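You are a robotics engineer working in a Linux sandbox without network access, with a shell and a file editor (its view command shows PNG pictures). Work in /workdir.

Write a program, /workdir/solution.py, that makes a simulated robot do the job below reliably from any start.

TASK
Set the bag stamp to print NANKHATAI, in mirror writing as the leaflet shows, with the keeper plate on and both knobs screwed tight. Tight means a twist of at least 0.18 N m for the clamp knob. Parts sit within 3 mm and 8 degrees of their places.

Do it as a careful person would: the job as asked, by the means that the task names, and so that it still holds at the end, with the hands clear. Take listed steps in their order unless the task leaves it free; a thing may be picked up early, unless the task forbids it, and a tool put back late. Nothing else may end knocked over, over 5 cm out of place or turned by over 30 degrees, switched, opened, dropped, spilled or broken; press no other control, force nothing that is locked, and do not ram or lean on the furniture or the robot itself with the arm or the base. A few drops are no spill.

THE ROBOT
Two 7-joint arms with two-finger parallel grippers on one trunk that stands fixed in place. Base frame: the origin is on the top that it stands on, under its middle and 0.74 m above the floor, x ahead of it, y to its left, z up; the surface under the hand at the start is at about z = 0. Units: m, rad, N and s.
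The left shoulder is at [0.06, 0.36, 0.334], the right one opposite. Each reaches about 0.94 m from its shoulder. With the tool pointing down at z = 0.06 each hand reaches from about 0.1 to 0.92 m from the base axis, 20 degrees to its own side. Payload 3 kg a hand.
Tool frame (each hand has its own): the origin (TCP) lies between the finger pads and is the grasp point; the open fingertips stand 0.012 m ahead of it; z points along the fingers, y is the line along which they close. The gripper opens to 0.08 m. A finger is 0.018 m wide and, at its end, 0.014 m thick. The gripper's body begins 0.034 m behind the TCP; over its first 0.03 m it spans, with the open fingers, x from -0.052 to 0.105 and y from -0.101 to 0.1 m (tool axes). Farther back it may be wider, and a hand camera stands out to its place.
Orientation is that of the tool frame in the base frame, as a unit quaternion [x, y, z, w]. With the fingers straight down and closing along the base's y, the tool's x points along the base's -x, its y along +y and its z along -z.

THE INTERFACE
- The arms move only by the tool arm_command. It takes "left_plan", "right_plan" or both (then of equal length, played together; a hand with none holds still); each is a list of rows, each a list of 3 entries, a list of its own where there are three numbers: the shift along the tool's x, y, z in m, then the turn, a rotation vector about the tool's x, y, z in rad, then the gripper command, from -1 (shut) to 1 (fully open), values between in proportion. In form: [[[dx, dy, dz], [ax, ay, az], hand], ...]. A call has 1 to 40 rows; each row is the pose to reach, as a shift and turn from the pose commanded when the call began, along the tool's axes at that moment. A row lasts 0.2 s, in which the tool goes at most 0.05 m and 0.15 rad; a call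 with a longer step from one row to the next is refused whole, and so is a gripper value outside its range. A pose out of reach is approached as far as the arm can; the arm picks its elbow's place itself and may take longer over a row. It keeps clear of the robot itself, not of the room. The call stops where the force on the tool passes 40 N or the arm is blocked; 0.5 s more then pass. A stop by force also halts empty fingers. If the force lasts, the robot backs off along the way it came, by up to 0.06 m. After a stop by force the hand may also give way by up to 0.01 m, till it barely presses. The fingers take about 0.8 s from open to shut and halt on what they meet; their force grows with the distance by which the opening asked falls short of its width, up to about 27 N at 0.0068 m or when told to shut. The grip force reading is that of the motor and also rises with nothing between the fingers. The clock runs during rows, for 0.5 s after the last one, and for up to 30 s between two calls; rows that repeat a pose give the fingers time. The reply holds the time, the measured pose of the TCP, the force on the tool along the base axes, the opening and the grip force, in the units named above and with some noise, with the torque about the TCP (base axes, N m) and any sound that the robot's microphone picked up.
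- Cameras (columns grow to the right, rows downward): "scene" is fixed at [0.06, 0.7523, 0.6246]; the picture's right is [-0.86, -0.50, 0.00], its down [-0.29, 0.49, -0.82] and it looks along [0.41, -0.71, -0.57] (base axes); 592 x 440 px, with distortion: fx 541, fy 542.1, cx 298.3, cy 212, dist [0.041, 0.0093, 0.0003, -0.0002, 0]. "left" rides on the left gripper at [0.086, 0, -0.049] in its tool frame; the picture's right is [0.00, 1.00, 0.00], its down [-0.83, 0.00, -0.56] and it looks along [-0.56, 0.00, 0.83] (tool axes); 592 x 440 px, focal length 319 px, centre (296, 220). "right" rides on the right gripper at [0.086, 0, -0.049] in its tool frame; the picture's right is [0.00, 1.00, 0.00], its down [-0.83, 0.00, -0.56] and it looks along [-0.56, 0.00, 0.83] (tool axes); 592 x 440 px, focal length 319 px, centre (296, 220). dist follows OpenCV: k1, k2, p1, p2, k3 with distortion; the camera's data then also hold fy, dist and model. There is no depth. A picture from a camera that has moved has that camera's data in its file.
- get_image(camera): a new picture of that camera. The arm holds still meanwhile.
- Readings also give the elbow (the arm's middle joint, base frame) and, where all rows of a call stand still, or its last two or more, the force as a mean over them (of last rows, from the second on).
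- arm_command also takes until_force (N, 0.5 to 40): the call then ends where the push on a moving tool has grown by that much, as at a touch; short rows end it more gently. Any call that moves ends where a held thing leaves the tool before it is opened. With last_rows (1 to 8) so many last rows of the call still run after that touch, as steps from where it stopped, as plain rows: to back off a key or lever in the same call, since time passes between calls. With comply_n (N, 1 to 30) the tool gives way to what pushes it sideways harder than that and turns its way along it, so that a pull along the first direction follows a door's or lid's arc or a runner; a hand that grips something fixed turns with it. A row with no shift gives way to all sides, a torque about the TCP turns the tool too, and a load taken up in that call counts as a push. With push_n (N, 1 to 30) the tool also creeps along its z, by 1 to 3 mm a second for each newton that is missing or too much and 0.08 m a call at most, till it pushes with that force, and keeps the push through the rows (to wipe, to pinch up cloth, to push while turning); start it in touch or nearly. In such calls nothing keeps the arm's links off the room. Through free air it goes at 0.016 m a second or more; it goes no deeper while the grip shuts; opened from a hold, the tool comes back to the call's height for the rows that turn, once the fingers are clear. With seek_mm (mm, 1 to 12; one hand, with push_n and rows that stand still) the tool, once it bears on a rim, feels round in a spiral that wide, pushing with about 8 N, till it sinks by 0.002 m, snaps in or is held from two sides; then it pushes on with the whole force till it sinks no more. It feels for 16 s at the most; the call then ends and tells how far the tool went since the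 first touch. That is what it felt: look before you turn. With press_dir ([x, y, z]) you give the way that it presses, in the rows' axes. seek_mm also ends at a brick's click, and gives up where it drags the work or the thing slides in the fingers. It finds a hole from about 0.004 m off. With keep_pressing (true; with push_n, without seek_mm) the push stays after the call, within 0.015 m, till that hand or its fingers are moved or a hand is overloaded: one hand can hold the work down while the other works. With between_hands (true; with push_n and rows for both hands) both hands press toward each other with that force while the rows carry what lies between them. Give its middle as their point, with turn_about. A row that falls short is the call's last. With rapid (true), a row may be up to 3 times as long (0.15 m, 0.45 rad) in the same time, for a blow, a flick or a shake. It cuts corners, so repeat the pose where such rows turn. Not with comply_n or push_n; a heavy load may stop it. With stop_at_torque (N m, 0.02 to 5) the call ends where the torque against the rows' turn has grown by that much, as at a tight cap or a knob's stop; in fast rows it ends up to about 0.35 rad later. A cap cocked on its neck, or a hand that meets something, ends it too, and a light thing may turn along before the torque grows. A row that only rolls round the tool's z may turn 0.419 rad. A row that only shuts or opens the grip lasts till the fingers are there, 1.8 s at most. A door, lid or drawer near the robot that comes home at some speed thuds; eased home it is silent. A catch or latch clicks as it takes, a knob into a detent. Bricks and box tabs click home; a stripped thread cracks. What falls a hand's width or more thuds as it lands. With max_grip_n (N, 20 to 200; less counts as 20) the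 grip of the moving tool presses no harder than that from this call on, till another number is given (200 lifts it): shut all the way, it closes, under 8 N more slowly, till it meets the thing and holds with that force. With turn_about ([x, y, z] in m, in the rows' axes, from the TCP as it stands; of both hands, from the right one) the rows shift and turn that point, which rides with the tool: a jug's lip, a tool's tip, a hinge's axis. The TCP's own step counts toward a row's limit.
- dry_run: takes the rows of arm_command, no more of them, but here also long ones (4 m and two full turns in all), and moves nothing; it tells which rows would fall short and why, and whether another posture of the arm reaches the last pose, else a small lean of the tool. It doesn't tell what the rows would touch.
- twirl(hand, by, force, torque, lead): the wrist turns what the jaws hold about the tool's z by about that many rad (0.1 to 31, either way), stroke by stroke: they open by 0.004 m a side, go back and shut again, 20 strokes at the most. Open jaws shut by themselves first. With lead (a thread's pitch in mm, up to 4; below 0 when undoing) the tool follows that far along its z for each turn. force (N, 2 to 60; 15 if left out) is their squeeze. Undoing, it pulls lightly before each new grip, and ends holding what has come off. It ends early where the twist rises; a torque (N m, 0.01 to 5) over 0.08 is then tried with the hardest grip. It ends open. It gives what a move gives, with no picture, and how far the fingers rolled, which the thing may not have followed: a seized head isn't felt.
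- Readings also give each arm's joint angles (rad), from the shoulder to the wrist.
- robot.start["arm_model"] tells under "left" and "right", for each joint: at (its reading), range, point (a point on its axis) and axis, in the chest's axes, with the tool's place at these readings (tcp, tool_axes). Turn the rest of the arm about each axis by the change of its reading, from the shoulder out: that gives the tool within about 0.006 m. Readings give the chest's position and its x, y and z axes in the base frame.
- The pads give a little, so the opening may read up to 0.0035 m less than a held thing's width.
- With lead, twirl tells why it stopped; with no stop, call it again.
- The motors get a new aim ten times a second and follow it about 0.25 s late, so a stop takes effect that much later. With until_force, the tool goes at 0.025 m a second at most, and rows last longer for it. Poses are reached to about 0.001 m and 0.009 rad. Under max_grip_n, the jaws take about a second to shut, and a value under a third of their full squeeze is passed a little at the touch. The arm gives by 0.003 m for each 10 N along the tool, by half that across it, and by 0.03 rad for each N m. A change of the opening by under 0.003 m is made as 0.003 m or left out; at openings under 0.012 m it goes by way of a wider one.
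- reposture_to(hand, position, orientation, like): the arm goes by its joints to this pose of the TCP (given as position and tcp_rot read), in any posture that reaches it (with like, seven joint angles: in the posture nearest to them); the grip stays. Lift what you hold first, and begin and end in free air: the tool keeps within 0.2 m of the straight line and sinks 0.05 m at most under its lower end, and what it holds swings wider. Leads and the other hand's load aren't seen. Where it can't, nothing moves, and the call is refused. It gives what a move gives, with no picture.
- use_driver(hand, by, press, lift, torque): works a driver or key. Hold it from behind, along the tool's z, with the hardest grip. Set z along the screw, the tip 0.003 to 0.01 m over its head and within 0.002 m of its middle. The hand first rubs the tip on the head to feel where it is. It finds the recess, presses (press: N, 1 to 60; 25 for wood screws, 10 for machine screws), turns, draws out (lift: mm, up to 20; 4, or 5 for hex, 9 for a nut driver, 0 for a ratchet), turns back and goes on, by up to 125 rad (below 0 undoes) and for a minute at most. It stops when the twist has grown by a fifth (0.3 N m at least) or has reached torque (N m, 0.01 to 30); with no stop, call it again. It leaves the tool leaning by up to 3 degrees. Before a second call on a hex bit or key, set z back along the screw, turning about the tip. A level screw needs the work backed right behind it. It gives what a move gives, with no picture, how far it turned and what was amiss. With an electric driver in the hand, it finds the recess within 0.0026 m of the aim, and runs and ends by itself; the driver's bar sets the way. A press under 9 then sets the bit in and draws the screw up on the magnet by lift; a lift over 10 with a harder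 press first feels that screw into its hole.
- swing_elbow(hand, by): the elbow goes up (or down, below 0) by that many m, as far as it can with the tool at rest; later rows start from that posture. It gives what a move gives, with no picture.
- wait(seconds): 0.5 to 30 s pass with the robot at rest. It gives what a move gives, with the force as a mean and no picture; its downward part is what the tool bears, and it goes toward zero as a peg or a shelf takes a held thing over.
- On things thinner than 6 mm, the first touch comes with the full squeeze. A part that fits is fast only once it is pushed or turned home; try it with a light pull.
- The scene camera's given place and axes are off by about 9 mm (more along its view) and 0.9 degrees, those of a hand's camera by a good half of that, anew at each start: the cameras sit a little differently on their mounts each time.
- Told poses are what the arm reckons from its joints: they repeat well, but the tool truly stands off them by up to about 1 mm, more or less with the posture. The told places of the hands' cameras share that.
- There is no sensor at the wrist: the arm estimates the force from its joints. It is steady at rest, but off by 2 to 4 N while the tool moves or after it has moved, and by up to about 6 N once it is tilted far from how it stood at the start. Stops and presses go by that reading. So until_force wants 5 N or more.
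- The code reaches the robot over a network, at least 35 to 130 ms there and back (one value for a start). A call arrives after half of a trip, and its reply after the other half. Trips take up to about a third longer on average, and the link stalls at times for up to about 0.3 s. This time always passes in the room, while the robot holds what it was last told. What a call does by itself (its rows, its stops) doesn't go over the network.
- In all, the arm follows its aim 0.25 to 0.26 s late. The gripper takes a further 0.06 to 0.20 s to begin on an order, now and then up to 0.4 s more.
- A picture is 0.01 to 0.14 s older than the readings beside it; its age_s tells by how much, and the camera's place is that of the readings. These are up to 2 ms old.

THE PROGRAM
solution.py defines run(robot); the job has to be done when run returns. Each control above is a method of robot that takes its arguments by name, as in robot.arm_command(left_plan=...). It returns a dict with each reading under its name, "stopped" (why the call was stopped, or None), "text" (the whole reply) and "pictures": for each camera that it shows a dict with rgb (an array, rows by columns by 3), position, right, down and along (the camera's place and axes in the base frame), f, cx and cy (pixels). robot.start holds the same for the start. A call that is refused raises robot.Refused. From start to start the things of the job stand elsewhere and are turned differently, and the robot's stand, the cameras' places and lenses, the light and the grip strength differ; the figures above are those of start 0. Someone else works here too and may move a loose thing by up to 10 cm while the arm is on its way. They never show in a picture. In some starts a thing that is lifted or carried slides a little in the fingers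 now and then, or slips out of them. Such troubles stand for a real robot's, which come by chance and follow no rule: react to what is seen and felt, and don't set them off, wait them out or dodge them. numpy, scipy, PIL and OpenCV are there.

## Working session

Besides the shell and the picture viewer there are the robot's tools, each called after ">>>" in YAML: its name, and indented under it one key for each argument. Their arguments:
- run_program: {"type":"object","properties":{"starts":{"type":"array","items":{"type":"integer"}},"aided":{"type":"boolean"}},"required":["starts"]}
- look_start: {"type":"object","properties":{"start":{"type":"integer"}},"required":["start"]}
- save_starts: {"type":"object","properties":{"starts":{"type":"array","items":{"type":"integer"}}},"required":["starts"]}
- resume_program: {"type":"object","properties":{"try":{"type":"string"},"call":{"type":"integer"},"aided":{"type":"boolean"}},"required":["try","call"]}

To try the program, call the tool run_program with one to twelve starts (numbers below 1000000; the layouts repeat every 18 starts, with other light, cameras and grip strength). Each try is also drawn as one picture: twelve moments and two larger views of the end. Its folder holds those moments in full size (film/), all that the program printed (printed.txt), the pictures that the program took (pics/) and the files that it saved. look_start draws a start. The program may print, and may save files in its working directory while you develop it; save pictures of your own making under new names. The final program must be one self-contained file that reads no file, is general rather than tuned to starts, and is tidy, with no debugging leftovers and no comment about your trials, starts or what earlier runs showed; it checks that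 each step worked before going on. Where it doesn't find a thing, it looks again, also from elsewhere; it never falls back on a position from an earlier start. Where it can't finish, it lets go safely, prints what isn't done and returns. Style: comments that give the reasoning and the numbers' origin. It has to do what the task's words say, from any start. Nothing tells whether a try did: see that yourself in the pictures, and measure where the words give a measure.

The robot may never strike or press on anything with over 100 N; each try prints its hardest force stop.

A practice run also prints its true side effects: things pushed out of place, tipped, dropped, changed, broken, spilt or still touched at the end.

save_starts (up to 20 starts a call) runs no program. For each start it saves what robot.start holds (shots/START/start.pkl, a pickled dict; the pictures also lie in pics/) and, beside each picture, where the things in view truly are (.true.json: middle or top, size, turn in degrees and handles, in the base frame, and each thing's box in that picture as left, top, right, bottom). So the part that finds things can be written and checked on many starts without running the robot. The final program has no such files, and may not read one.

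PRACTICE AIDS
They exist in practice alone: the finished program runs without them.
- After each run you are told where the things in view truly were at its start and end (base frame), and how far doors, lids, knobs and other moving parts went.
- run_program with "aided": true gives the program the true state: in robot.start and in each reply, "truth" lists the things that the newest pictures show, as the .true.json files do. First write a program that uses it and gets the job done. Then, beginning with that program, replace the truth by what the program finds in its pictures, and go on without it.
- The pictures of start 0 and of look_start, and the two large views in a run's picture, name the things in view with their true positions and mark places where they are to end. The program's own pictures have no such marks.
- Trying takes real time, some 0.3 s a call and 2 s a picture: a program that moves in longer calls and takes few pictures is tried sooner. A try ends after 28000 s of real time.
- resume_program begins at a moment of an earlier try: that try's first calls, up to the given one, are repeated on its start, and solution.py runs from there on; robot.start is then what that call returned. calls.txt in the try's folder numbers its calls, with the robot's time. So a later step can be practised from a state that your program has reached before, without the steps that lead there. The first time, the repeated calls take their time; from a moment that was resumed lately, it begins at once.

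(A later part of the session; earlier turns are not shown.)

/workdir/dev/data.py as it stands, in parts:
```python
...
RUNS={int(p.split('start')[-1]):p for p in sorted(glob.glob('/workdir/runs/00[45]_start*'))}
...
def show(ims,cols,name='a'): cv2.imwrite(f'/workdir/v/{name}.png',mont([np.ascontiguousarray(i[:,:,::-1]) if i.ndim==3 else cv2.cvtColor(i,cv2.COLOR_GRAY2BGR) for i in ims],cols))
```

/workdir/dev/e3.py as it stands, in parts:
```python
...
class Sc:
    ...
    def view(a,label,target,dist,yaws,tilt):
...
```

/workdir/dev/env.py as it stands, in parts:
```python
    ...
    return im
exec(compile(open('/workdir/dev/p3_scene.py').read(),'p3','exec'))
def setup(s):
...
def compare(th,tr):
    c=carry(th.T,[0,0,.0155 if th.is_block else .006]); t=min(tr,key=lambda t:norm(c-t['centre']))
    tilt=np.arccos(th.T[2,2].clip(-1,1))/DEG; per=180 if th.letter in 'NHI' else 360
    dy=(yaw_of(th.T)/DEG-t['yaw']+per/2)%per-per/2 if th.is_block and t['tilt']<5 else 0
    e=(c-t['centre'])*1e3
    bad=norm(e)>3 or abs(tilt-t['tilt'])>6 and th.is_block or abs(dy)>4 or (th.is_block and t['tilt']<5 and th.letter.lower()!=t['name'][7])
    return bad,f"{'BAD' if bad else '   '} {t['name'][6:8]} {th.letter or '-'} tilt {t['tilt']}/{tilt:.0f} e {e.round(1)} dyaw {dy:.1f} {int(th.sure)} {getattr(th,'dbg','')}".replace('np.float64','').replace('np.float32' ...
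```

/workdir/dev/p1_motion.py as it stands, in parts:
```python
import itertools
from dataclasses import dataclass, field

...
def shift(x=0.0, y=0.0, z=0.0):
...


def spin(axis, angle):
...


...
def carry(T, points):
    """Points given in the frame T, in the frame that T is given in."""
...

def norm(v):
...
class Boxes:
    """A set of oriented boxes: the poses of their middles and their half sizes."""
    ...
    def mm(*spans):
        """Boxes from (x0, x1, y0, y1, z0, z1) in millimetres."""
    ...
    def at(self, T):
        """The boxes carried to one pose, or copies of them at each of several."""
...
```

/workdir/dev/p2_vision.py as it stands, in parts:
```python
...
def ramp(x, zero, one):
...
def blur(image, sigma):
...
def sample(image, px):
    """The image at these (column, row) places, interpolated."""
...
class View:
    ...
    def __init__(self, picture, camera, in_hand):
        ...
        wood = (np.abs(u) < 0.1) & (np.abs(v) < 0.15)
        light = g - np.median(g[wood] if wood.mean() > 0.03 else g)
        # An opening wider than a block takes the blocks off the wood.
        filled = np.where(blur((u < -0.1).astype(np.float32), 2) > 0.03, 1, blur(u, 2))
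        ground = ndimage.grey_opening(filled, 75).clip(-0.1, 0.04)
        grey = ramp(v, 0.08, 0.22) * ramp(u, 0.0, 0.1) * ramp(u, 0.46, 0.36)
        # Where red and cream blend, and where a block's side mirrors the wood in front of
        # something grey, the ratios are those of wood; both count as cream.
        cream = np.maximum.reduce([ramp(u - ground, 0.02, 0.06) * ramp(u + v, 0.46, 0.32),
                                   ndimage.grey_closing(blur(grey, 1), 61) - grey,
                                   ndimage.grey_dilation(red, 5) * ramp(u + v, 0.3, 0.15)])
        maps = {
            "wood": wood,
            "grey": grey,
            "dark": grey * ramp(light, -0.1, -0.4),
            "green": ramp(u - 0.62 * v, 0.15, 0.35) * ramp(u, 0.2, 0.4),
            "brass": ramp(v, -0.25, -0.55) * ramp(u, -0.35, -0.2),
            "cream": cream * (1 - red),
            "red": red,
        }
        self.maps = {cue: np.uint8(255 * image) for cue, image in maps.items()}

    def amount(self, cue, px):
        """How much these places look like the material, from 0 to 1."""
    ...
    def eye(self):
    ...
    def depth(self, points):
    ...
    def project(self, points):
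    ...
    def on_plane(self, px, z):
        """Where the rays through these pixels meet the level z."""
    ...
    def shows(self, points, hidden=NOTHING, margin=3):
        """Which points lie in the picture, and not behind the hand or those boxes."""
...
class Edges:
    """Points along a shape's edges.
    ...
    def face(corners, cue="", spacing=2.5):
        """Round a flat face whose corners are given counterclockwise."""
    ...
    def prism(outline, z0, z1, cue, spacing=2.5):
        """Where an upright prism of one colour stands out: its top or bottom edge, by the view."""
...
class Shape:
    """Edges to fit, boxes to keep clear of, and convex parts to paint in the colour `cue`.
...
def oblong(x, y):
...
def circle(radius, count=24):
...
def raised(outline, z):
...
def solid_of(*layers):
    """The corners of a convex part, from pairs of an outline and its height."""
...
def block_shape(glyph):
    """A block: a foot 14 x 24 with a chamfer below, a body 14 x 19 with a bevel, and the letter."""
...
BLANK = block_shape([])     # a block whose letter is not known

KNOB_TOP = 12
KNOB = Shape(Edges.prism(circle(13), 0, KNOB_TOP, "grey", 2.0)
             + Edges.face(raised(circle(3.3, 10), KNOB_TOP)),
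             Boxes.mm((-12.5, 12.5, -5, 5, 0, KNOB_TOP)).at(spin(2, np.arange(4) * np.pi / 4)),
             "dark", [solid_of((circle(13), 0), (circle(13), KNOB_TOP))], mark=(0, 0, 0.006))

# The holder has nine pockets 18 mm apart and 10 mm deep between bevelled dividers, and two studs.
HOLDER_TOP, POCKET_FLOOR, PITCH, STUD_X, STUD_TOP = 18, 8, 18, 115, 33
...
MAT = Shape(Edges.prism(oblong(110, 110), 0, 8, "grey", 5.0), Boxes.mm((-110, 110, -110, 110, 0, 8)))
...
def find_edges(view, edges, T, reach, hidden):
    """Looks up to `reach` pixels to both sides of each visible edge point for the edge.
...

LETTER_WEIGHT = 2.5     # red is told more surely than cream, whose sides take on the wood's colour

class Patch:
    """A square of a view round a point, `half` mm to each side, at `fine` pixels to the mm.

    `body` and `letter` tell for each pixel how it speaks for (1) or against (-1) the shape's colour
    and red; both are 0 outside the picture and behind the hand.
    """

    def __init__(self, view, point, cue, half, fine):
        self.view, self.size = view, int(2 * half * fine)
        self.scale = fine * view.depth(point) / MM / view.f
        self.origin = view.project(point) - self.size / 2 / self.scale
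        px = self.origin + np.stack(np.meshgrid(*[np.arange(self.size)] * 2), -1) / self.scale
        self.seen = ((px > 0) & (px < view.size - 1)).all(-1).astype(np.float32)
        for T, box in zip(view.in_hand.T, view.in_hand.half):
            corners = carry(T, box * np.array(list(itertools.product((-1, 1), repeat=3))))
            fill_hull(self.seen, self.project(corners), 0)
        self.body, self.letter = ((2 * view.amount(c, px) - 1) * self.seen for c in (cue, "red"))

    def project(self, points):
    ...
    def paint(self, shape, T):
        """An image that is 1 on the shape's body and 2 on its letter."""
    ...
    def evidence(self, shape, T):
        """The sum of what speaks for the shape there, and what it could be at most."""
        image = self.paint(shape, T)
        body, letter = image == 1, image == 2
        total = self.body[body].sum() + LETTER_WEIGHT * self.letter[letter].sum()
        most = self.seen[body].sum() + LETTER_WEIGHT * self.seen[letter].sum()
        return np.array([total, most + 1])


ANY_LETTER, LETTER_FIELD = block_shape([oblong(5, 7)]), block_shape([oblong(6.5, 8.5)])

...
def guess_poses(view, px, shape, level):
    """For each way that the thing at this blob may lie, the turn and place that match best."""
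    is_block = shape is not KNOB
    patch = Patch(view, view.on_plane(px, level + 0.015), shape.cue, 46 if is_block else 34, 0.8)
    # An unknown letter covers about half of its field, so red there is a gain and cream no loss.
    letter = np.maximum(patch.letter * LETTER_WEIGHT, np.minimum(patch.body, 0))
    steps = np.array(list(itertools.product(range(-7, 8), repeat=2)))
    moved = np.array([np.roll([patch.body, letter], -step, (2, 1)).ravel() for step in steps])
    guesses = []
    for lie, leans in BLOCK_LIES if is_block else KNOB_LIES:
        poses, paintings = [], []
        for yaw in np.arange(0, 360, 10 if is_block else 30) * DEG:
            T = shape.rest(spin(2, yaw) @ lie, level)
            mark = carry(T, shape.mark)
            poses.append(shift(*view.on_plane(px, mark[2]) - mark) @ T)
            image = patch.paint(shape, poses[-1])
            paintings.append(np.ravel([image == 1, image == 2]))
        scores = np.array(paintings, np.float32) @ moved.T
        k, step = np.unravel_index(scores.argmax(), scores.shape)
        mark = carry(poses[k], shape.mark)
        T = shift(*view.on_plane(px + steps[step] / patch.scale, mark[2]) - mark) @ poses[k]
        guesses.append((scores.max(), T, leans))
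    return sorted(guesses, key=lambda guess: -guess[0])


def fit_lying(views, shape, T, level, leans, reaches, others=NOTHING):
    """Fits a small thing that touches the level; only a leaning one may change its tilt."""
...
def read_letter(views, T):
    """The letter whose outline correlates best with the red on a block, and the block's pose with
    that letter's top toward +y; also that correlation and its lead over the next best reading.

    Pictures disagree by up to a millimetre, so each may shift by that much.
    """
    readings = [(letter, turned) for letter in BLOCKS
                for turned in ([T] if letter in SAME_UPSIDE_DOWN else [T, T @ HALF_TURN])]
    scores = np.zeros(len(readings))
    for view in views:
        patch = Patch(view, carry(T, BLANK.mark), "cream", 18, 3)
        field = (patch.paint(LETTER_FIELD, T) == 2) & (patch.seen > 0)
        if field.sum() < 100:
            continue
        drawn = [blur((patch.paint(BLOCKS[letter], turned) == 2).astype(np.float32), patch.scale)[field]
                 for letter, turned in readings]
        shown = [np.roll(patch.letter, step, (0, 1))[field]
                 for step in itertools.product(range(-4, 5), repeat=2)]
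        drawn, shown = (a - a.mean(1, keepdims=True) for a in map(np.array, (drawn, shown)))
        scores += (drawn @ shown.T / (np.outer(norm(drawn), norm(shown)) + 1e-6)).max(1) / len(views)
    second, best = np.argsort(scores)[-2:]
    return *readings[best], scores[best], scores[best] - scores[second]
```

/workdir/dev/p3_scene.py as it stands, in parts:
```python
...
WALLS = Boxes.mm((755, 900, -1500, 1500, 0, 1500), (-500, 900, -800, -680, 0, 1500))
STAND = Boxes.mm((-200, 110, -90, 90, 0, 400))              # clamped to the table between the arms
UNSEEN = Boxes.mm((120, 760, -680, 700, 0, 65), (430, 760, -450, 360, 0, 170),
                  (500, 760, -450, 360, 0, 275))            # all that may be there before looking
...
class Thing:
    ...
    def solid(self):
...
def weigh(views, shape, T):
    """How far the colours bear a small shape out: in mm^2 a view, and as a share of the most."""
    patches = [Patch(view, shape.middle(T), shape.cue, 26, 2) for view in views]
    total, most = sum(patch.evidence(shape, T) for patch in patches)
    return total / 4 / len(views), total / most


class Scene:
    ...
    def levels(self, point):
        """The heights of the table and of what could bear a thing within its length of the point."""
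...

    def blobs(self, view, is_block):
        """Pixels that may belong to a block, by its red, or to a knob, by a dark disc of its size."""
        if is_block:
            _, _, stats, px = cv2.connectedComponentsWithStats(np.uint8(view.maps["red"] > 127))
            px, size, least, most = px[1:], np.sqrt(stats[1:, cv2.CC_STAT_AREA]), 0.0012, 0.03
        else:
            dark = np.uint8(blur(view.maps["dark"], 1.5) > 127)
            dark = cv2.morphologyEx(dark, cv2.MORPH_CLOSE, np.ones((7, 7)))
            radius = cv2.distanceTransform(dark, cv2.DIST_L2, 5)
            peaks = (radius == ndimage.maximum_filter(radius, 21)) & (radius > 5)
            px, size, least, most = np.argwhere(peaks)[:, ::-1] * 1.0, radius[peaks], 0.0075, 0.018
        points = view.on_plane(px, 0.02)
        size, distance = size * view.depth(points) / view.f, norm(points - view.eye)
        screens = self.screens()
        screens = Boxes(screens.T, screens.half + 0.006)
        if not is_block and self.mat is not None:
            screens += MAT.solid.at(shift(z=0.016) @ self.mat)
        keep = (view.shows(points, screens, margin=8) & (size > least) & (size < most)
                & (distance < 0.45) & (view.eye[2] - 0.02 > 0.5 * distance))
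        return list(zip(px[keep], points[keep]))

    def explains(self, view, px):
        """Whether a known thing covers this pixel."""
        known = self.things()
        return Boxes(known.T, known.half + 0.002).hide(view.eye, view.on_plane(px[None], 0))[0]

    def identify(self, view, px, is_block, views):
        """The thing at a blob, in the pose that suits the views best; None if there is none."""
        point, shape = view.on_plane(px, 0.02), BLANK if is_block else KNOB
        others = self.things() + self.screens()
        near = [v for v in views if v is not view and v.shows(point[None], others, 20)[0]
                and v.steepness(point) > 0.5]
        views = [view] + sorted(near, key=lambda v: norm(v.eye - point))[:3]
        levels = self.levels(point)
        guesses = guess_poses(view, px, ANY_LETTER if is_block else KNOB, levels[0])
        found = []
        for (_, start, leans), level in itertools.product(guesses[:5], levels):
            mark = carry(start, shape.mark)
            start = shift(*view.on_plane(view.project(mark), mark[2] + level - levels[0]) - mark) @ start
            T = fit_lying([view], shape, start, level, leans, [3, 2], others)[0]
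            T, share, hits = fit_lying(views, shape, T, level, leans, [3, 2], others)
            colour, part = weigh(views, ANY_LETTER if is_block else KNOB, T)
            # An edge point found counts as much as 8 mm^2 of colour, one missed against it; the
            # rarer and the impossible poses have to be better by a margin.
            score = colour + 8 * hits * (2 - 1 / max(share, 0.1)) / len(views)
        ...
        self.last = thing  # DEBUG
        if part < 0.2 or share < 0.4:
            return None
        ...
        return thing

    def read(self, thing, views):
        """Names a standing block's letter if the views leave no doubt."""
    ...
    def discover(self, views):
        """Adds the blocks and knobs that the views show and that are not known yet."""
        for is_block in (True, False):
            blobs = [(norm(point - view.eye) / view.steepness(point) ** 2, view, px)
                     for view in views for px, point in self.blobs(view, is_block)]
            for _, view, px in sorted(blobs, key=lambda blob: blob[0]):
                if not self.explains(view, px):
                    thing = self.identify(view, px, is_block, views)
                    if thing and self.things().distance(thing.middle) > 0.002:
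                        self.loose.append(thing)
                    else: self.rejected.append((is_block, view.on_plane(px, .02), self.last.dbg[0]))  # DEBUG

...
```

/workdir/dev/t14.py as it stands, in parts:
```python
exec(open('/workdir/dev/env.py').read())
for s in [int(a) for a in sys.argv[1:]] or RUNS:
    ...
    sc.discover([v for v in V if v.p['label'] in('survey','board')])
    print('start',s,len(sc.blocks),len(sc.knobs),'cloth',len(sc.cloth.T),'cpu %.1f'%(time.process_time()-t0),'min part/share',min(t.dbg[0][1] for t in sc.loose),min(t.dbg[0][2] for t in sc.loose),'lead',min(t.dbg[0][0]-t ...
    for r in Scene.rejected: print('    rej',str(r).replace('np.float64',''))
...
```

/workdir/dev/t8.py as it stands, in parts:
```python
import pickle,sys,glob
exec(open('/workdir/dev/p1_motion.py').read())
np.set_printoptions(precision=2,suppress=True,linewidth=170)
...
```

View /workdir/v/a.png

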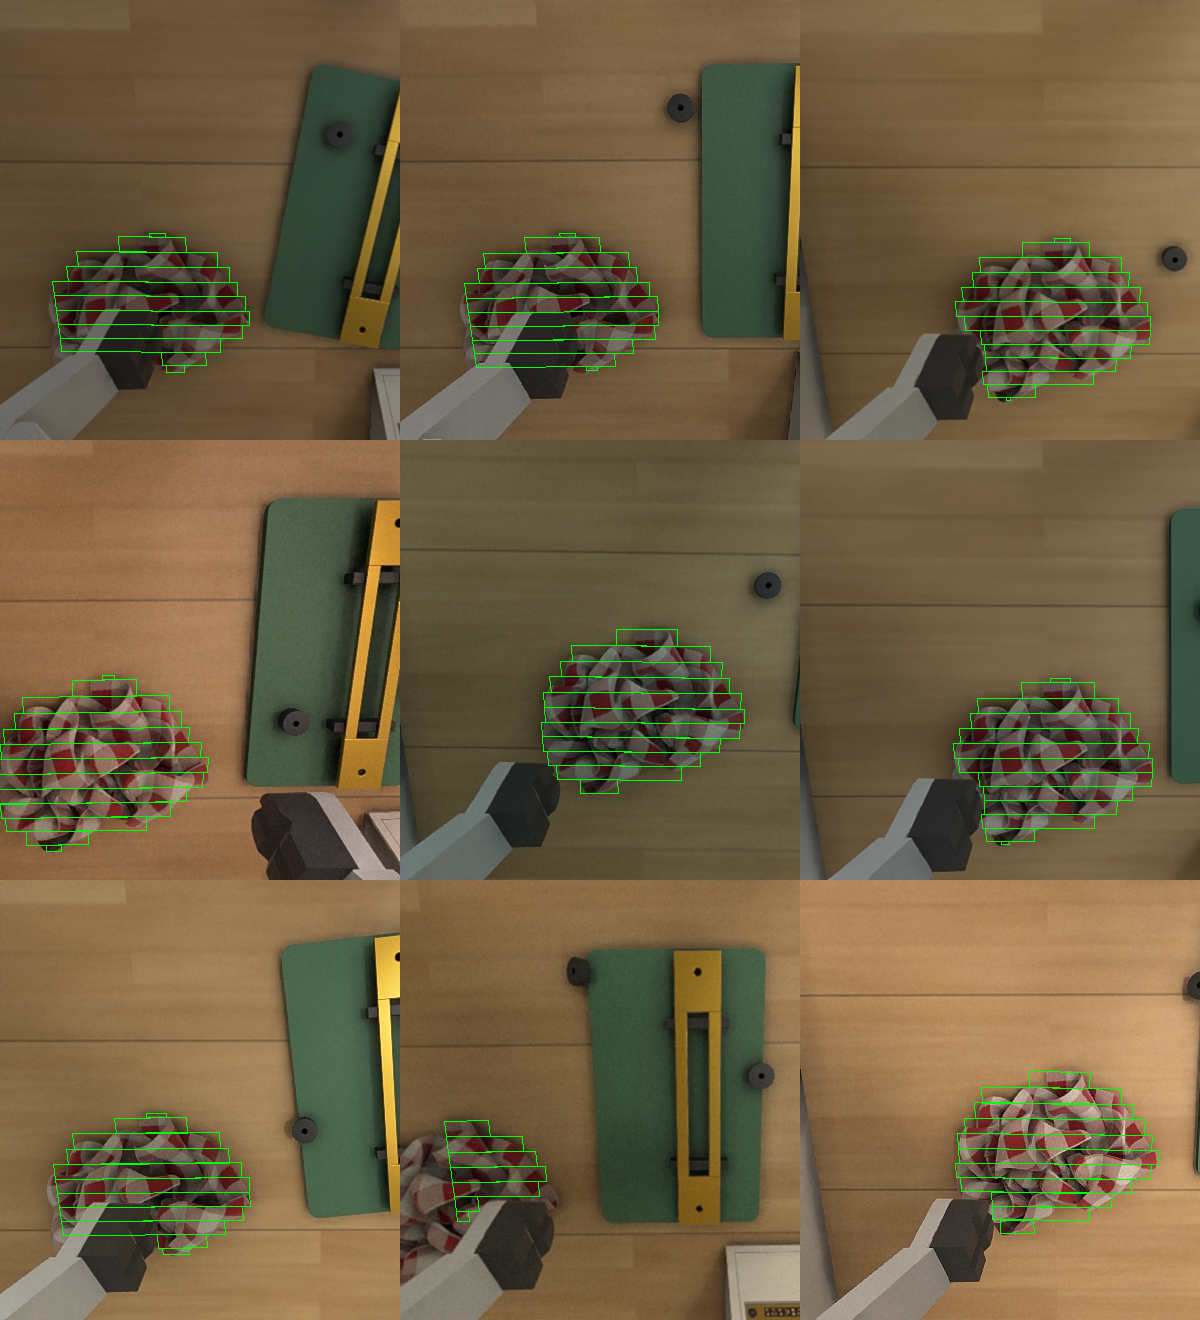

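```bash
cd /workdir && export OMP_NUM_THREADS=1 && python3 - <<'EOF'
s=open('dev/p2_vision.py').read()
def rep(a,b):
    global s
    assert s.count(a)==1,(s.count(a),a)
    s=s.replace(a,b)
rep('''    `body` and `letter` tell for each pixel how it speaks for (1) or against (-1) the shape's colour
    and red; both are 0 outside the picture and behind the hand.
''','''    `body` and `red` tell for each pixel how it speaks for (1) or against (-1) the shape's colour and
    red; both are 0 outside the picture and behind the hand. `letter` is what it says for a letter's
    field, which need not be red all over.
''')
rep('''        self.body, self.letter = ((2 * view.amount(c, px) - 1) * self.seen for c in (cue, "red"))
''','''        self.body, self.red = ((2 * view.amount(c, px) - 1) * self.seen for c in (cue, "red"))
        self.letter = np.maximum(RED_WEIGHT * self.red, self.body).clip(min=-0.5)
''')
rep('LETTER_WEIGHT = 2.5     #','RED_WEIGHT = 2.5    #')
rep('''        body, letter = image == 1, image == 2
        total = self.body[body].sum() + LETTER_WEIGHT * self.letter[letter].sum()
        most = self.seen[body].sum() + LETTER_WEIGHT * self.seen[letter].sum()
        return np.array([total, most + 1])
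''','''        return np.array([self.body[image == 1].sum() + self.letter[image == 2].sum(),
                         self.seen[image > 0].sum() + 1])
''')
rep('''and what it could be at most."""''','''and the number of pixels seen of it."""''')
rep('''    # An unknown letter covers about half of its field, so red there is a gain and cream no loss.
    letter = np.maximum(patch.letter * LETTER_WEIGHT, np.minimum(patch.body, 0))
''','')
rep('np.roll([patch.body, letter], -step','np.roll([patch.body, patch.letter], -step')
rep('np.roll(patch.letter, step, (0, 1))','np.roll(patch.red, step, (0, 1))')
rep('block_shape([oblong(5, 7)]), block_shape([oblong(6.5, 8.5)])','block_shape([oblong(6, 8)]), block_shape([oblong(6.5, 8.5)])')
open('dev/p2_vision.py','w').write(s)
s=open('dev/p3_scene.py').read()
rep('''in mm^2 a view, and as a share of the most."""''','''in mm^2 a view, and as a share of its area."""''')
rep('''    total, most = sum(patch.evidence(shape, T) for patch in patches)
    return total / 4 / len(views), total / most''','''    total, area = sum(patch.evidence(shape, T) for patch in patches)
    return float(total / 4 / len(views)), float(total / area)''')
open('dev/p3_scene.py','w').write(s)
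s=open('dev/env.py').read()
rep("t=min(tr,key","t=min([t for t in tr if 'tilt' in t],key")
rep("abs(dy)>4","abs(dy)>6")
open('dev/env.py','w').write(s)
EOF
sed -i "s/    for r in Scene.rejected: print.*/    print('    rej',len(Scene.rejected),sorted([r[2][:3] for r in Scene.rejected])[-3:])/" dev/t14.py; python3 dev/t14.py
```

```text
start 0 11 2 cloth 11 cpu 3.4 min part/share 0.59 0.5 lead 116
    rej 0 []
start 12 11 2 cloth 11 cpu 3.5 min part/share 0.52 0.54 lead 49
    rej 2 [(-451, -0.57, 0.24), (-197, -0.07, 0.26)]
BAD  n - tilt 63/70 e [ 0.7  0.6 -1.6] dyaw 0.0 1 [(679, 0.94, 0.63, 70, 0.0), (493, 0.83, 0.56, 83, 0.0), (403, 0.81, 0.43, 75, 0.0)]
start 15 11 2 cloth 13 cpu 3.8 min part/share 0.43 0.44 lead 43
    rej 4 [(31, 0.56, 0.12), (38, 0.56, 0.12), (38, 0.56, 0.13)]
start 2 11 2 cloth 13 cpu 3.9 min part/share 0.59 0.56 lead 78
    rej 1 [(-191, -0.08, 0.26)]
start 5 11 2 cloth 11 cpu 3.3 min part/share 0.42 0.47 lead 142
    rej 0 []
start 6 10 2 cloth 13 cpu 3.1 min part/share 0.58 0.7 lead 119
    rej 0 []
start 7 11 2 cloth 11 cpu 3.5 min part/share 0.56 0.56 lead 2
    rej 0 []
BAD kn - tilt 0/15 e [-0.6 -1.1  3.2] dyaw 0.0 1 [(433, 0.56, 0.63, 15, 0.008), (431, 0.57, 0.55, 0, 0.008), (276, 0.62, 0.4, 90, 0.008)]
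start 8 14 2 cloth 7 cpu 5.4 min part/share 0.51 0.51 lead 12
    rej 7 [(-445, -0.56, 0.26), (-435, -0.53, 0.24), (-435, -0.53, 0.24)]
BAD  b - tilt 0/90 e [ 124.9 -149.9   -3. ] dyaw -42.0 0 [(46, 0.51, 0.75, 90, 0.0), (34, 0.45, 0.67, 98, 0.0), (-194, 0.4, 1.0, 126, 0.0)]
BAD kn - tilt 38/23 e [ 181.1 -161.9    5.4] dyaw 0.0 0 [(100, 0.55, 0.59, 23, 0.0), (-12, 0.35, 0.44, 65, 0.0), (-24, 0.33, 0.48, 93, 0.0)]
BAD  b - tilt 0/98 e [ 110.3 -264.1    1.1] dyaw 12.7 0 [(816, 0.78, 0.51, 98, 0.0), (784, 0.75, 0.49, 90, 0.0), (605, 0.74, 0.59, 121, 0.0)]
start 9 11 2 cloth 11 cpu 3.7 min part/share 0.59 0.54 lead 74
    rej 2 [(-307, -0.42, 0.28), (-46, 0.64, 0.07)]
BAD  a - tilt 0/0 e [-0.  -0.7 -0.5] dyaw 0.5 1 [(863, 1.07, 0.82, 0, 0.008), (320, 0.84, 0.61, 0, 0.0), (308, 0.82, 0.47, 21, 0.008)]
```

```bash
cd /workdir && export OMP_NUM_THREADS=1 && cat > dev/t19.py <<'EOF'
exec(open('/workdir/dev/env.py').read())
ims=[]
for s in (6,9):
    sc,V,tr=setup(s); vs=[v for v in V if v.p['label'] in('survey','board')]
    sc.discover(vs)
    for t in tr:
        if 'block' in t['name']:
            th=min(sc.blocks,key=lambda b:norm(b.middle-t['centre']))
            if norm(th.middle-t['centre'])>.01 or (t['tilt']<5 and not th.letter):
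                print(s,t); mid=np.array(t['centre'])
                for v in sorted(vs,key=lambda v:norm(v.project(mid)-v.centre))[:5]:
                    p=Patch(v,mid,'cream',30,4)
                    px=p.origin+np.stack(np.meshgrid(*[np.arange(p.size)]*2),-1)/p.scale
                    ims.append(np.uint8(np.clip(sample(v.rgb,px)*1.3,0,255))); print(v.p['label'],v.eye,v.project(mid))
show(ims,5)
EOF
python3 dev/t19.py
```

```text
6 {'name': 'letter i block', 'centre': [0.471, 0.246, 0.007], 'size': [0.014, 0.024, 0.031], 'yaw': -77.0, 'tilt': 90, 'foot_top_z': [0.0, 0.014]}
board [0.39 0.24 0.22] [360.47 290.04]
survey [0.3  0.18 0.32] [355.07 323.76]
survey [0.3  0.42 0.32] [128.17 326.74]
board [0.39 0.39 0.22] [ 81.23 317.3 ]
board [0.26 0.24 0.22] [450.56 443.2 ]
9 {'name': 'letter a block', 'centre': [0.373, 0.273, 0.024], 'size': [0.014, 0.024, 0.031], 'yaw': -73.0, 'tilt': 0, 'foot_top_z': [0.008, 0.039]}
board [0.34 0.23 0.22] [360.87 250.12]
survey [0.3  0.18 0.32] [390.63 237.26]
survey [0.3  0.42 0.32] [141.74 236.54]
board [0.34 0.4  0.22] [149.11 334.5 ]
board [0.21 0.24 0.22] [462.78 384.54]
```

View /workdir/v/a.png

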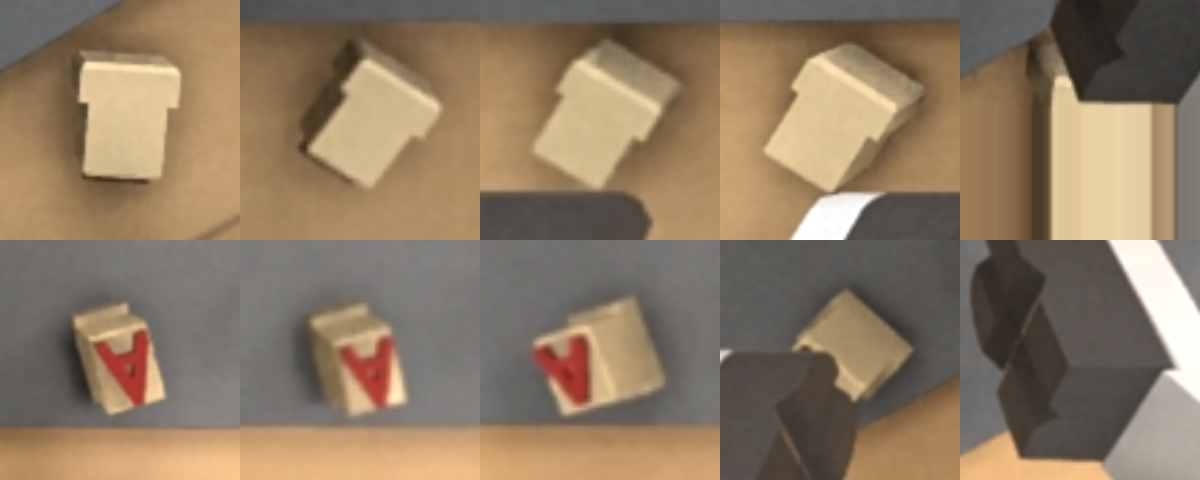

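```bash
cd /workdir && export OMP_NUM_THREADS=1 && python3 - <<'EOF'
s=open('dev/p2_vision.py').read()
def rep(a,b):
    global s
    assert s.count(a)==1,(s.count(a),a)
    s=s.replace(a,b)
rep('''    scores = np.zeros(len(readings))
''','''    scores, weights = np.zeros(len(readings)), 1e-9
''')
rep('''        scores += (drawn @ shown.T / (np.outer(norm(drawn), norm(shown)) + 1e-6)).max(1) / len(views)
    second, best = np.argsort(scores)[-2:]
    return *readings[best], scores[best], scores[best] - scores[second]
''','''        weight = field.sum() / patch.scale ** 2
        scores += weight * (drawn @ shown.T / (np.outer(norm(drawn), norm(shown)) + 1e-6)).max(1)
        weights += weight
    second, best = np.argsort(scores)[-2:]
    return *readings[best], scores[best] / weights, (scores[best] - scores[second]) / weights
''')
rep('''        if field.sum() < 100:
''','''        if field.sum() < 0.7 * (patch.paint(LETTER_FIELD, T) == 2).sum() + 100:
''')
rep('''ANY_LETTER, LETTER_FIELD = block_shape([oblong(6, 8)]), block_shape([oblong(6.5, 8.5)])
''','''LETTER_FIELD = block_shape([oblong(6.5, 8.5)])

# What a blob of each colour may give away: a block's letter, a block whose letter faces away, a knob.
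ANY_LETTER = block_shape([oblong(6, 8)])
SOUGHT = {"red": ANY_LETTER, "cream": replace(ANY_LETTER, mark=(0, 0, 0.013)), "dark": KNOB}
''')
open('dev/p2_vision.py','w').write(s)
s=open('dev/p1_motion.py').read()
rep('import dataclass, field','import dataclass, field, replace')
open('dev/p1_motion.py','w').write(s)
s=open('dev/p3_scene.py').read()
i,j=s.index('    def blobs('),s.index('    def explains(')
s=s[:i]+'''    def blobs(self, view, cue):
        """Pixels in the middle of patches of that colour that have about the size of the sought."""
        if cue == "red":
            _, _, stats, px = cv2.connectedComponentsWithStats(np.uint8(view.maps[cue] > 127))
            px, size, least, most = px[1:], np.sqrt(stats[1:, cv2.CC_STAT_AREA]), 0.0012, 0.03
        else:
            patch = np.uint8(blur(view.maps[cue], 1.5) > 150)
            patch = cv2.morphologyEx(patch, cv2.MORPH_CLOSE, np.ones((7, 7) if cue == "dark" else 1))
            radius = blur(cv2.distanceTransform(patch, cv2.DIST_L2, 5), 1)
            peaks = (radius == ndimage.maximum_filter(radius, 31)) & (radius > 4)
            px, size, least, most = np.argwhere(peaks)[:, ::-1] * 1.0, radius[peaks], 0.0055, 0.018
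        points = view.on_plane(px, 0.02)
        size, distance = size * view.depth(points) / view.f, norm(points - view.eye)
        screens = self.screens() + WALLS + STAND + COLUMNS
        screens = Boxes(screens.T, screens.half + 0.008)
        if cue == "dark" and self.mat is not None:
            screens += MAT.solid.at(shift(z=0.016) @ self.mat)
        keep = (view.shows(points, screens, margin=8) & (size > least) & (size < most)
                & (distance < 0.45) & (view.eye[2] - 0.02 > 0.5 * distance))
        return list(zip(px[keep], points[keep]))

'''+s[j:]
rep('''    def identify(self, view, px, is_block, views):''','''    def identify(self, view, px, sought, views):''')
rep('''BLANK if is_block else KNOB
''','''KNOB if sought is KNOB else BLANK
''')
rep('guess_poses(view, px, ANY_LETTER if is_block else KNOB, levels[0])','guess_poses(view, px, sought, levels[0])')
rep('carry(start, shape.mark)','carry(start, sought.mark)')
rep('weigh(views, ANY_LETTER if is_block else KNOB, T)','weigh(views, sought, T)')
rep('''        for is_block in (True, False):
''','''        for cue, sought in SOUGHT.items():
''')
rep('self.blobs(view, is_block)]','self.blobs(view, cue)]')
rep('self.identify(view, px, is_block, views)','self.identify(view, px, sought, views)')
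rep('self.rejected.append((is_block,','self.rejected.append((cue,')
rep('''        if part < 0.2 or share < 0.4:''','''        if part < 0.25 or share < 0.4 or score < 120:''')
rep('''UNSEEN =''','''COLUMNS = Boxes.mm((-60, 135, 290, 430, 0, 300), (-60, 135, -430, -290, 0, 300))    # the arms' feet
UNSEEN =''')
open('dev/p3_scene.py','w').write(s)
EOF
sed -i "s/r\[2\]\[:3\] for r/(r[2][:3],r[0]) for r/" dev/t14.py; python3 dev/t14.py
```

```text
start 0 11 2 cloth 11 cpu 8.6 min part/share 0.59 0.5 lead 116
    rej 17 [((308, 0.62, 0.0), 'cream'), ((312, 0.63, 0.0), 'cream'), ((508, 0.99, 0.23), 'cream')]
start 12 11 2 cloth 11 cpu 7.2 min part/share 0.52 0.54 lead 49
    rej 13 [((-163, -0.3, 0.45), 'dark'), ((-121, 0.27, 0.16), 'cream'), ((-99, 0.29, 0.22), 'cream')]
BAD  n - tilt 63/70 e [ 0.7  0.6 -1.6] dyaw 0.0 1 [(679, 0.94, 0.63, 70, 0.0), (493, 0.83, 0.56, 83, 0.0), (403, 0.81, 0.43, 75, 0.0)]
start 15 11 2 cloth 13 cpu 13.2 min part/share 0.43 0.44 lead 43
    rej 33 [((-277, -0.36, 0.3), 'dark'), ((-232, -0.15, 0.25), 'dark'), ((366, 0.99, 0.24), 'cream')]
start 2 13 2 cloth 13 cpu 15.9 min part/share 0.27 0.41 lead 120
    rej 39 [((-211, 0.21, 0.21), 'cream'), ((-166, -0.08, 0.27), 'dark'), ((517, 0.9, 0.36), 'cream')]
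BAD kn - tilt 0/127 e [ 2.  28.6 -1. ] dyaw -57.8 1 [(535, 0.91, 0.41, 127, 0.0), (398, 0.91, 0.28, 63, 0.0), (396, 0.78, 0.3, 90, 0.0)]
BAD kn - tilt 0/0 e [ 4.7 25.7  9.5] dyaw 56.0 1 [(128, 0.27, 0.45, 0, 0.008), (5, 0.33, 0.37, 25, 0.008), (-97, 0.26, 0.34, 62, 0.008)]
start 5 11 2 cloth 11 cpu 16.6 min part/share 0.42 0.47 lead 142
    rej 55 [((-98, 0.3, 0.23), 'cream'), ((233, 0.57, 0.33), 'cream'), ((432, 0.96, 0.26), 'cream')]
start 6 11 2 cloth 13 cpu 10.7 min part/share 0.58 0.7 lead 119
    rej 28 [((-243, -0.17, 0.26), 'dark'), ((-231, 0.04, 0.3), 'cream'), ((24, 0.34, 0.35), 'cream')]
start 7 12 2 cloth 11 cpu 5.5 min part/share 0.46 0.44 lead 2
    rej 8 [((-147, 0.19, 0.53), 'cream'), ((-16, 0.39, 0.27), 'cream'), ((189, 0.63, 0.19), 'cream')]
BAD  t - tilt 0/60 e [ -3.7 -13.6   1.5] dyaw -9.3 1 [(164, 0.46, 0.44, 60, 0.008), (136, 0.38, 0.46, 21, 0.008), (116, 0.35, 0.42, 63, 0.008)]
BAD kn - tilt 0/15 e [-0.6 -1.1  3.2] dyaw 0.0 1 [(433, 0.56, 0.63, 15, 0.008), (431, 0.57, 0.55, 0, 0.008), (276, 0.62, 0.4, 90, 0.008)]
start 8 12 2 cloth 7 cpu 5.3 min part/share 0.52 0.53 lead 38
    rej 8 [((-435, -0.53, 0.24), 'dark'), ((-191, -0.21, 0.35), 'dark'), ((46, 0.51, 0.75), 'red')]
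BAD ho - tilt 0/61 e [130.7 -36.6  18.4] dyaw 28.7 0 [(819, 0.99, 0.56, 61, 0.018), (781, 0.99, 0.52, 60, 0.0), (687, 0.99, 0.45, 119, 0.0)]
start 9 13 2 cloth 11 cpu 5.5 min part/share 0.59 0.41 lead 74
    rej 8 [((-304, -0.34, 0.33), 'dark'), ((-255, -0.33, 0.4), 'dark'), ((-222, 0.13, 0.0), 'cream')]
BAD ho - tilt 0/59 e [139.7  24.    1.9] dyaw -5.5 1 [(402, 0.94, 0.42, 59, 0.0), (250, 0.82, 0.36, 117, 0.0), (241, 0.55, 0.37, 88, 0.0)]
BAD ho - tilt 0/24 e [134.    2.3  17.4] dyaw -7.7 1 [(250, 0.8, 0.41, 24, 0.018), (135, 0.54, 0.35, 26, 0.0), (126, 0.66, 0.34, 63, 0.018)]
```

```bash
cd /workdir && export OMP_NUM_THREADS=1 && python3 - <<'EOF'
s=open('dev/p3_scene.py').read()
def rep(a,b):
    global s
    assert s.count(a)==1,(s.count(a),a)
    s=s.replace(a,b)
rep('''        if part < 0.25 or share < 0.4 or score < 120:
''','''        # Pictures disagree a little, so the edges of the best pose are checked in each on its own.
        _, shares, hits = zip(*[fit_lying([v], shape, thing.T, thing.level, False, [3, 2], others)
                                for v in views])
        share = np.average(shares, weights=np.add(hits, 1))
        thing.dbg.insert(0, (round(score), round(part, 2), round(float(share), 2), max(hits)))  # DEBUG
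        if part < 0.25 or share < 0.58 or max(hits) < 25:
''')
rep('''blur(view.maps[cue], 1.5) > 150''','''blur(view.maps[cue], 1.5) > 127''')
open('dev/p3_scene.py','w').write(s)
s=open('dev/p2_vision.py').read()
rep('''        cream = np.maximum.reduce([ramp(u - ground, 0.02, 0.06) * ramp(u + v, 0.46, 0.32),
                                   ndimage.grey_closing(blur(grey, 1), 61) - grey,
''','''        pale = ramp(u - ground, 0.02, 0.06) * ramp(u + v, 0.46, 0.32)
        cream = np.maximum.reduce([pale, ndimage.grey_closing(blur(grey, 1), 61) - grey,
''')
rep('''            "cream": cream''','''            "pale": pale * ramp(g - ndimage.grey_opening(blur(g, 2), 75), 0.05, 0.15),
            "cream": cream''')
rep('"cream": replace(','"pale": replace(')
open('dev/p2_vision.py','w').write(s)
EOF
sed -i "s/r\[2\]\[:3\],r/r[2][2],r[2],r/; s/t.dbg\[0\]\[0\]-t.dbg\[1\]\[0\]/t.dbg[1][0]-t.dbg[2][0]/; s/,'lead'/,min(t.dbg[0][3] for t in sc.loose),'lead'/" dev/t14.py; python3 dev/t14.py
```

```text
start 0 11 2 cloth 11 cpu 3.8 min part/share 0.59 0.72 46 lead 116
    rej 4 [(0.3, (-215, -0.14, 0.3, 14), 'dark'), (0.33, (-314, -0.41, 0.33, 10), 'dark'), (0.35, (-265, -0.37, 0.35, 14), 'dark')]
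start 12 11 2 cloth 11 cpu 4.5 min part/share 0.52 0.7 43 lead 49
    rej 8 [(0.37, (-451, -0.57, 0.37, 21), 'dark'), (0.54, (-48, 0.28, 0.54, 20), 'pale'), (0.55, (-163, -0.29, 0.55, 14), 'dark')]
BAD  n - tilt 63/70 e [ 0.7  0.6 -1.6] dyaw 0.0 1 [(679, 0.94, 0.84, 77), (679, 0.94, 0.63, 70, 0.0), (493, 0.83, 0.56, 83, 0.0), (403, 0.81, 0.43, 75, 0.0)]
start 15 11 1 cloth 13 cpu 4.4 min part/share 0.56 0.69 44 lead 94
    rej 10 [(0.48, (-277, -0.36, 0.48, 13), 'dark'), (0.56, (227, 0.43, 0.56, 36), 'dark'), (0.57, (-350, -0.05, 0.57, 17), 'dark')]
start 2 11 2 cloth 13 cpu 3.9 min part/share 0.59 0.64 38 lead 78
    rej 5 [(0.41, (-331, -0.37, 0.41, 24), 'dark'), (0.46, (-216, -0.08, 0.46, 14), 'dark'), (0.48, (-307, -0.55, 0.48, 16), 'dark')]
start 5 11 2 cloth 11 cpu 4.0 min part/share 0.42 0.65 42 lead 142
    rej 4 [(0.32, (-99, 0.14, 0.32, 25), 'pale'), (0.37, (-504, -0.24, 0.37, 16), 'dark'), (0.38, (-469, -0.23, 0.38, 19), 'dark')]
start 6 11 2 cloth 13 cpu 4.4 min part/share 0.58 0.73 44 lead 119
    rej 7 [(0.33, (-243, -0.17, 0.33, 15), 'dark'), (0.46, (-315, -0.03, 0.46, 13), 'dark'), (0.48, (-280, -0.34, 0.48, 27), 'dark')]
start 7 11 2 cloth 11 cpu 3.7 min part/share 0.56 0.69 41 lead 2
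    rej 4 [(0.5, (-179, 0.18, 0.5, 18), 'pale'), (0.57, (-168, -0.34, 0.57, 15), 'dark'), (0.61, (-137, -0.16, 0.61, 19), 'dark')]
BAD kn - tilt 0/15 e [-0.6 -1.1  3.2] dyaw 0.0 1 [(433, 0.56, 0.72, 41), (433, 0.56, 0.63, 15, 0.008), (431, 0.57, 0.55, 0, 0.008), (276, 0.62, 0.4, 90, 0.008)]
start 8 11 1 cloth 7 cpu 4.0 min part/share 0.63 0.64 48 lead 149
    rej 8 [(0.55, (301, 0.52, 0.55, 12), 'dark'), (0.56, (-445, -0.56, 0.56, 18), 'dark'), (0.75, (46, 0.51, 0.75, 3), 'red')]
start 9 11 2 cloth 11 cpu 4.4 min part/share 0.59 0.64 38 lead 74
    rej 6 [(0.36, (-307, -0.42, 0.36, 17), 'dark'), (0.4, (-304, -0.34, 0.4, 21), 'dark'), (0.47, (-256, -0.33, 0.47, 27), 'dark')]
```

```bash
cd /workdir && export OMP_NUM_THREADS=1 && cat > dev/t20.py <<'EOF'
exec(open('/workdir/dev/env.py').read())
ims=[]
for s in (15,8,7,9):
    sc,V,tr=setup(s)
    sc.discover([v for v in V if v.p['label'] in('knob','plate')]+[v for v in V if v.p['label']=='survey'][:2])
    for th in sc.knobs: print(s,compare(th,tr)[1][:200])
    for t in tr:
        if 'knob' in t['name'] and (s,t['tilt']>5) not in((9,False),):
            mid=np.array(t['centre']); th=min(sc.knobs,key=lambda b:norm(b.middle-mid))
            for lab in ('survey','knob'):
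                v=min([v for v in V if v.p['label']==lab],key=lambda v:norm(v.project(mid)-v.centre))
                p=Patch(v,mid,'dark',25,3)
                px=p.origin+np.stack(np.meshgrid(*[np.arange(p.size)]*2),-1)/p.scale
                im=np.uint8(np.clip(sample(v.rgb,px)*1.8,0,255)); ims.append(im.copy())
                idx,f,o,n=find_edges(v,KNOB.edges,th.T,2,Boxes(KNOB.solid.T,KNOB.solid.half-.001).at(th.T))
                im=np.dstack([sample(v.maps[c],px) for c in('dark','grey','green')])
                for q in p.project(carry(th.T,KNOB.edges.points[idx])): cv2.circle(im,tuple(np.rint(q).astype(int)),1,(255,0,0),-1)
                ims.append(im)
show(ims,8)
EOF
python3 dev/t20.py
```

```text
15     kn - tilt 0/0 e [-0.3  0.   0. ] dyaw 0.0 1 [(573, 0.63, 0.68, 44), (573, 0.63, 0.64, 0, 0.008), (486, 0.63, 0.62, 3, 0.008), (228, 0.56, 0.4, 37, 0.008)]
8     kn - tilt 0/0 e [-0.1 -0.7  0. ] dyaw 0.0 1 [(549, 0.65, 0.74, 48), (549, 0.65, 0.65, 0, 0.008), (309, 0.64, 0.46, 15, 0.008), (222, 0.66, 0.39, 45, 0.008)]
7     kn - tilt 0/0 e [ 0. -1.  0.] dyaw 0.0 1 [(395, 0.47, 0.72, 41), (395, 0.47, 0.66, 0, 0.008), (105, 0.42, 0.39, 15, 0.008), (28, 0.43, 0.32, 41, 0.008)]
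7     kn - tilt 0/0 e [-0.6 -0.2  0. ] dyaw 0.0 1 [(553, 0.62, 0.68, 44), (553, 0.62, 0.64, 0, 0.008), (469, 0.61, 0.62, 4, 0.008), (167, 0.6, 0.21, 90, 0.008)]
9     kn - tilt 0/0 e [-0.8 -0.3  0. ] dyaw 0.0 1 [(676, 0.66, 0.79, 52), (676, 0.66, 0.78, 0, 0.008), (485, 0.65, 0.65, 2, 0.008), (143, 0.58, 0.34, 40, 0.008)]
9     kn - tilt 38/45 e [-0.9  0.3  2.4] dyaw 0.0 1 [(316, 0.6, 0.62, 39), (316, 0.6, 0.54, 45, 0.0), (198, 0.48, 0.33, 90, 0.0), (13, 0.29, 0.18, 90, 0.008)]
```

View /workdir/v/a.png

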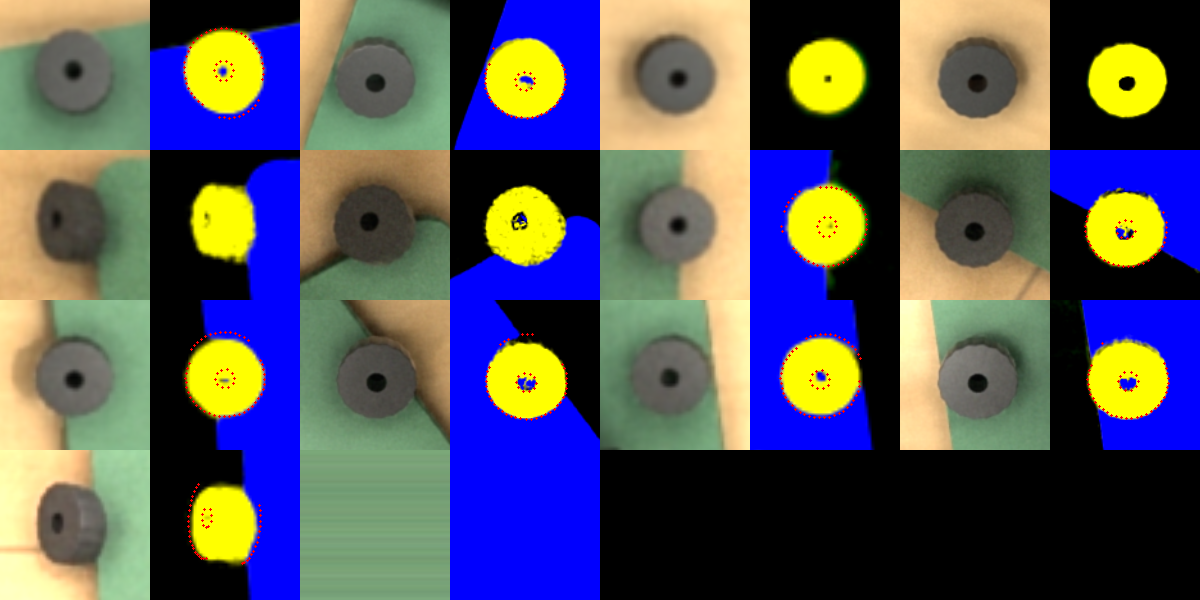

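```bash
cd /workdir && export OMP_NUM_THREADS=1 && cat > dev/t21.py <<'EOF'
exec(open('/workdir/dev/env.py').read())
D=[]
for s in RUNS:
    sc,V,tr=setup(s)
    for t in tr:
        if 'knob' in t['name'] and t['tilt']<5:
            T=shift(*t['centre'][:2],t['foot_top_z'][0])
            for v in V:
                if v.p['label'] in('knob','survey','plate') and v.shows(T[None,:3,3],margin=40)[0] and norm(v.eye-T[:3,3])<.36: v.maps={'grey':v.maps['grey']}; D.append((v,T))
for r,h,cue in [(13,3.3,'grey'),(12.7,3.3,'grey'),(12.5,3.3,'grey'),(12.3,3.3,'grey'),(12.5,3.0,'grey'),(12.5,2.7,'grey'),(12.5,3.0,''),(12.7,3.0,''),(12.9,3.0,'')]:
    K=replace(KNOB,edges=Edges.prism(circle(r),0,12,cue,2.0)+Edges.face(raised(circle(h,10),12)))
    R=np.array([(norm(v.eye-T[:3,3]),fit_lying([v],K,T,T[2,3],False,[4,3,2])[1]) for v,T in D])
    near=R[:,0]<.2
    print(r,h,cue,'near %.2f min %.2f far %.2f min %.2f'%(R[near,1].mean(),R[near,1].min(),R[~near,1].mean(),R[~near,1].min()))
EOF
python3 dev/t21.py
```

```text
13 3.3 grey near 0.64 min 0.48 far 0.73 min 0.47
12.7 3.3 grey near 0.73 min 0.59 far 0.78 min 0.59
12.5 3.3 grey near 0.76 min 0.62 far 0.80 min 0.62
12.3 3.3 grey near 0.73 min 0.57 far 0.83 min 0.61
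12.5 3.0 grey near 0.74 min 0.55 far 0.81 min 0.62
12.5 2.7 grey near 0.64 min 0.48 far 0.81 min 0.59
12.5 3.0  near 0.81 min 0.67 far 0.91 min 0.69
12.7 3.0  near 0.80 min 0.62 far 0.87 min 0.66
12.9 3.0  near 0.69 min 0.61 far 0.81 min 0.66
```

```bash
cd /workdir && export OMP_NUM_THREADS=1 && python3 - <<'EOF'
s=open('dev/p2_vision.py').read()
i,j=s.index('KNOB_TOP = 12'),s.index('# The holder has nine')
s=s[:i]+'''# A knob is a knurled disc with a threaded hole right through, alike from both sides.
KNOB_TOP, RIM = 12, circle(12.6)
KNOB = Shape(Edges.prism(RIM, 0, KNOB_TOP, "", 2.0) + Edges.face(raised(circle(3.2, 12), KNOB_TOP))
             + Edges.face(raised(circle(3.2, 12)[::-1], 0)) + Edges.face(raised(RIM[::-1], 0)),
             Boxes.mm((-12, 12, -5, 5, 0, KNOB_TOP)).at(spin(2, np.arange(4) * np.pi / 4)),
             "dark", [solid_of((RIM, 0), (RIM, KNOB_TOP))], mark=(0, 0, 0.006))

'''+s[j:]
open('dev/p2_vision.py','w').write(s)
EOF
python3 dev/t14.py 15 8 7 9 | cut -c1-220; python3 dev/t20.py
```

```text
start 15 11 2 cloth 13 cpu 4.5 min part/share 0.52 0.7 48 lead 94
    rej 8 [(0.39, (-398, -0.44, 0.39, 22), 'dark'), (0.41, (-431, -0.52, 0.41, 24), 'dark'), (0.44, (-326, -0.13, 0.44, 13), 'dark')]
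start 8 11 2 cloth 7 cpu 4.3 min part/share 0.56 0.64 37 lead 45
    rej 7 [(0.49, (-394, -0.52, 0.49, 35), 'dark'), (0.59, (-41, -0.25, 0.59, 28), 'dark'), (0.75, (46, 0.51, 0.75, 3), 'red')]
start 7 11 2 cloth 11 cpu 4.0 min part/share 0.64 0.73 54 lead 84
    rej 4 [(0.47, (-165, -0.26, 0.47, 26), 'dark'), (0.5, (-179, 0.18, 0.5, 18), 'pale'), (0.62, (21, -0.17, 0.62, 22), 'dark')]
start 9 11 2 cloth 11 cpu 3.9 min part/share 0.59 0.72 45 lead 98
    rej 6 [(0.43, (-226, -0.3, 0.43, 30), 'dark'), (0.49, (-148, -0.26, 0.49, 28), 'dark'), (0.51, (-177, -0.21, 0.51, 36), 'dark')]
15     kn - tilt 0/0 e [-0.  -0.4  0. ] dyaw 0.0 1 [(640, 0.69, 0.83, 52), (640, 0.69, 0.7, 0, 0.008), (366, 0.67, 0.49, 21, 0.008), (253, 0.56, 0.46, 37, 0.008)]
15     kn - tilt 0/0 e [-0.1 -0.7  0. ] dyaw 0.0 1 [(668, 0.56, 0.89, 58), (668, 0.56, 0.85, 0, 0.0), (88, 0.61, 0.28, 90, 0.0), (48, 0.55, 0.53, 22, 0.0)]
8     kn - tilt 0/0 e [0.1 0.  0. ] dyaw 0.0 1 [(619, 0.72, 0.87, 52), (619, 0.72, 0.7, 0, 0.008), (517, 0.71, 0.66, 11, 0.008), (371, 0.62, 0.56, 36, 0.008)]
7     kn - tilt 0/0 e [-0.4 -0.7  0. ] dyaw 0.0 1 [(481, 0.54, 0.89, 57), (481, 0.54, 0.74, 0, 0.008), (312, 0.53, 0.61, 9, 0.008), (27, 0.5, 0.29, 40, 0.008)]
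7     kn - tilt 0/0 e [-0.5 -0.5  0. ] dyaw 0.0 1 [(728, 0.7, 0.91, 55), (728, 0.7, 0.8, 0, 0.008), (645, 0.69, 0.78, 4, 0.008), (210, 0.57, 0.39, 37, 0.008)]
9     kn - tilt 0/0 e [-1.   0.1  0. ] dyaw 0.0 1 [(750, 0.73, 0.86, 57), (750, 0.73, 0.83, 0, 0.008), (266, 0.68, 0.41, 12, 0.008), (154, 0.65, 0.32, 36, 0.008)]
9     kn - tilt 38/42 e [-0.2 -0.2  1.8] dyaw 0.0 1 [(398, 0.63, 0.76, 52), (398, 0.63, 0.62, 42, 0.0), (222, 0.5, 0.43, 90, 0.0), (178, 0.3, 0.47, 0, 0.008)]
```

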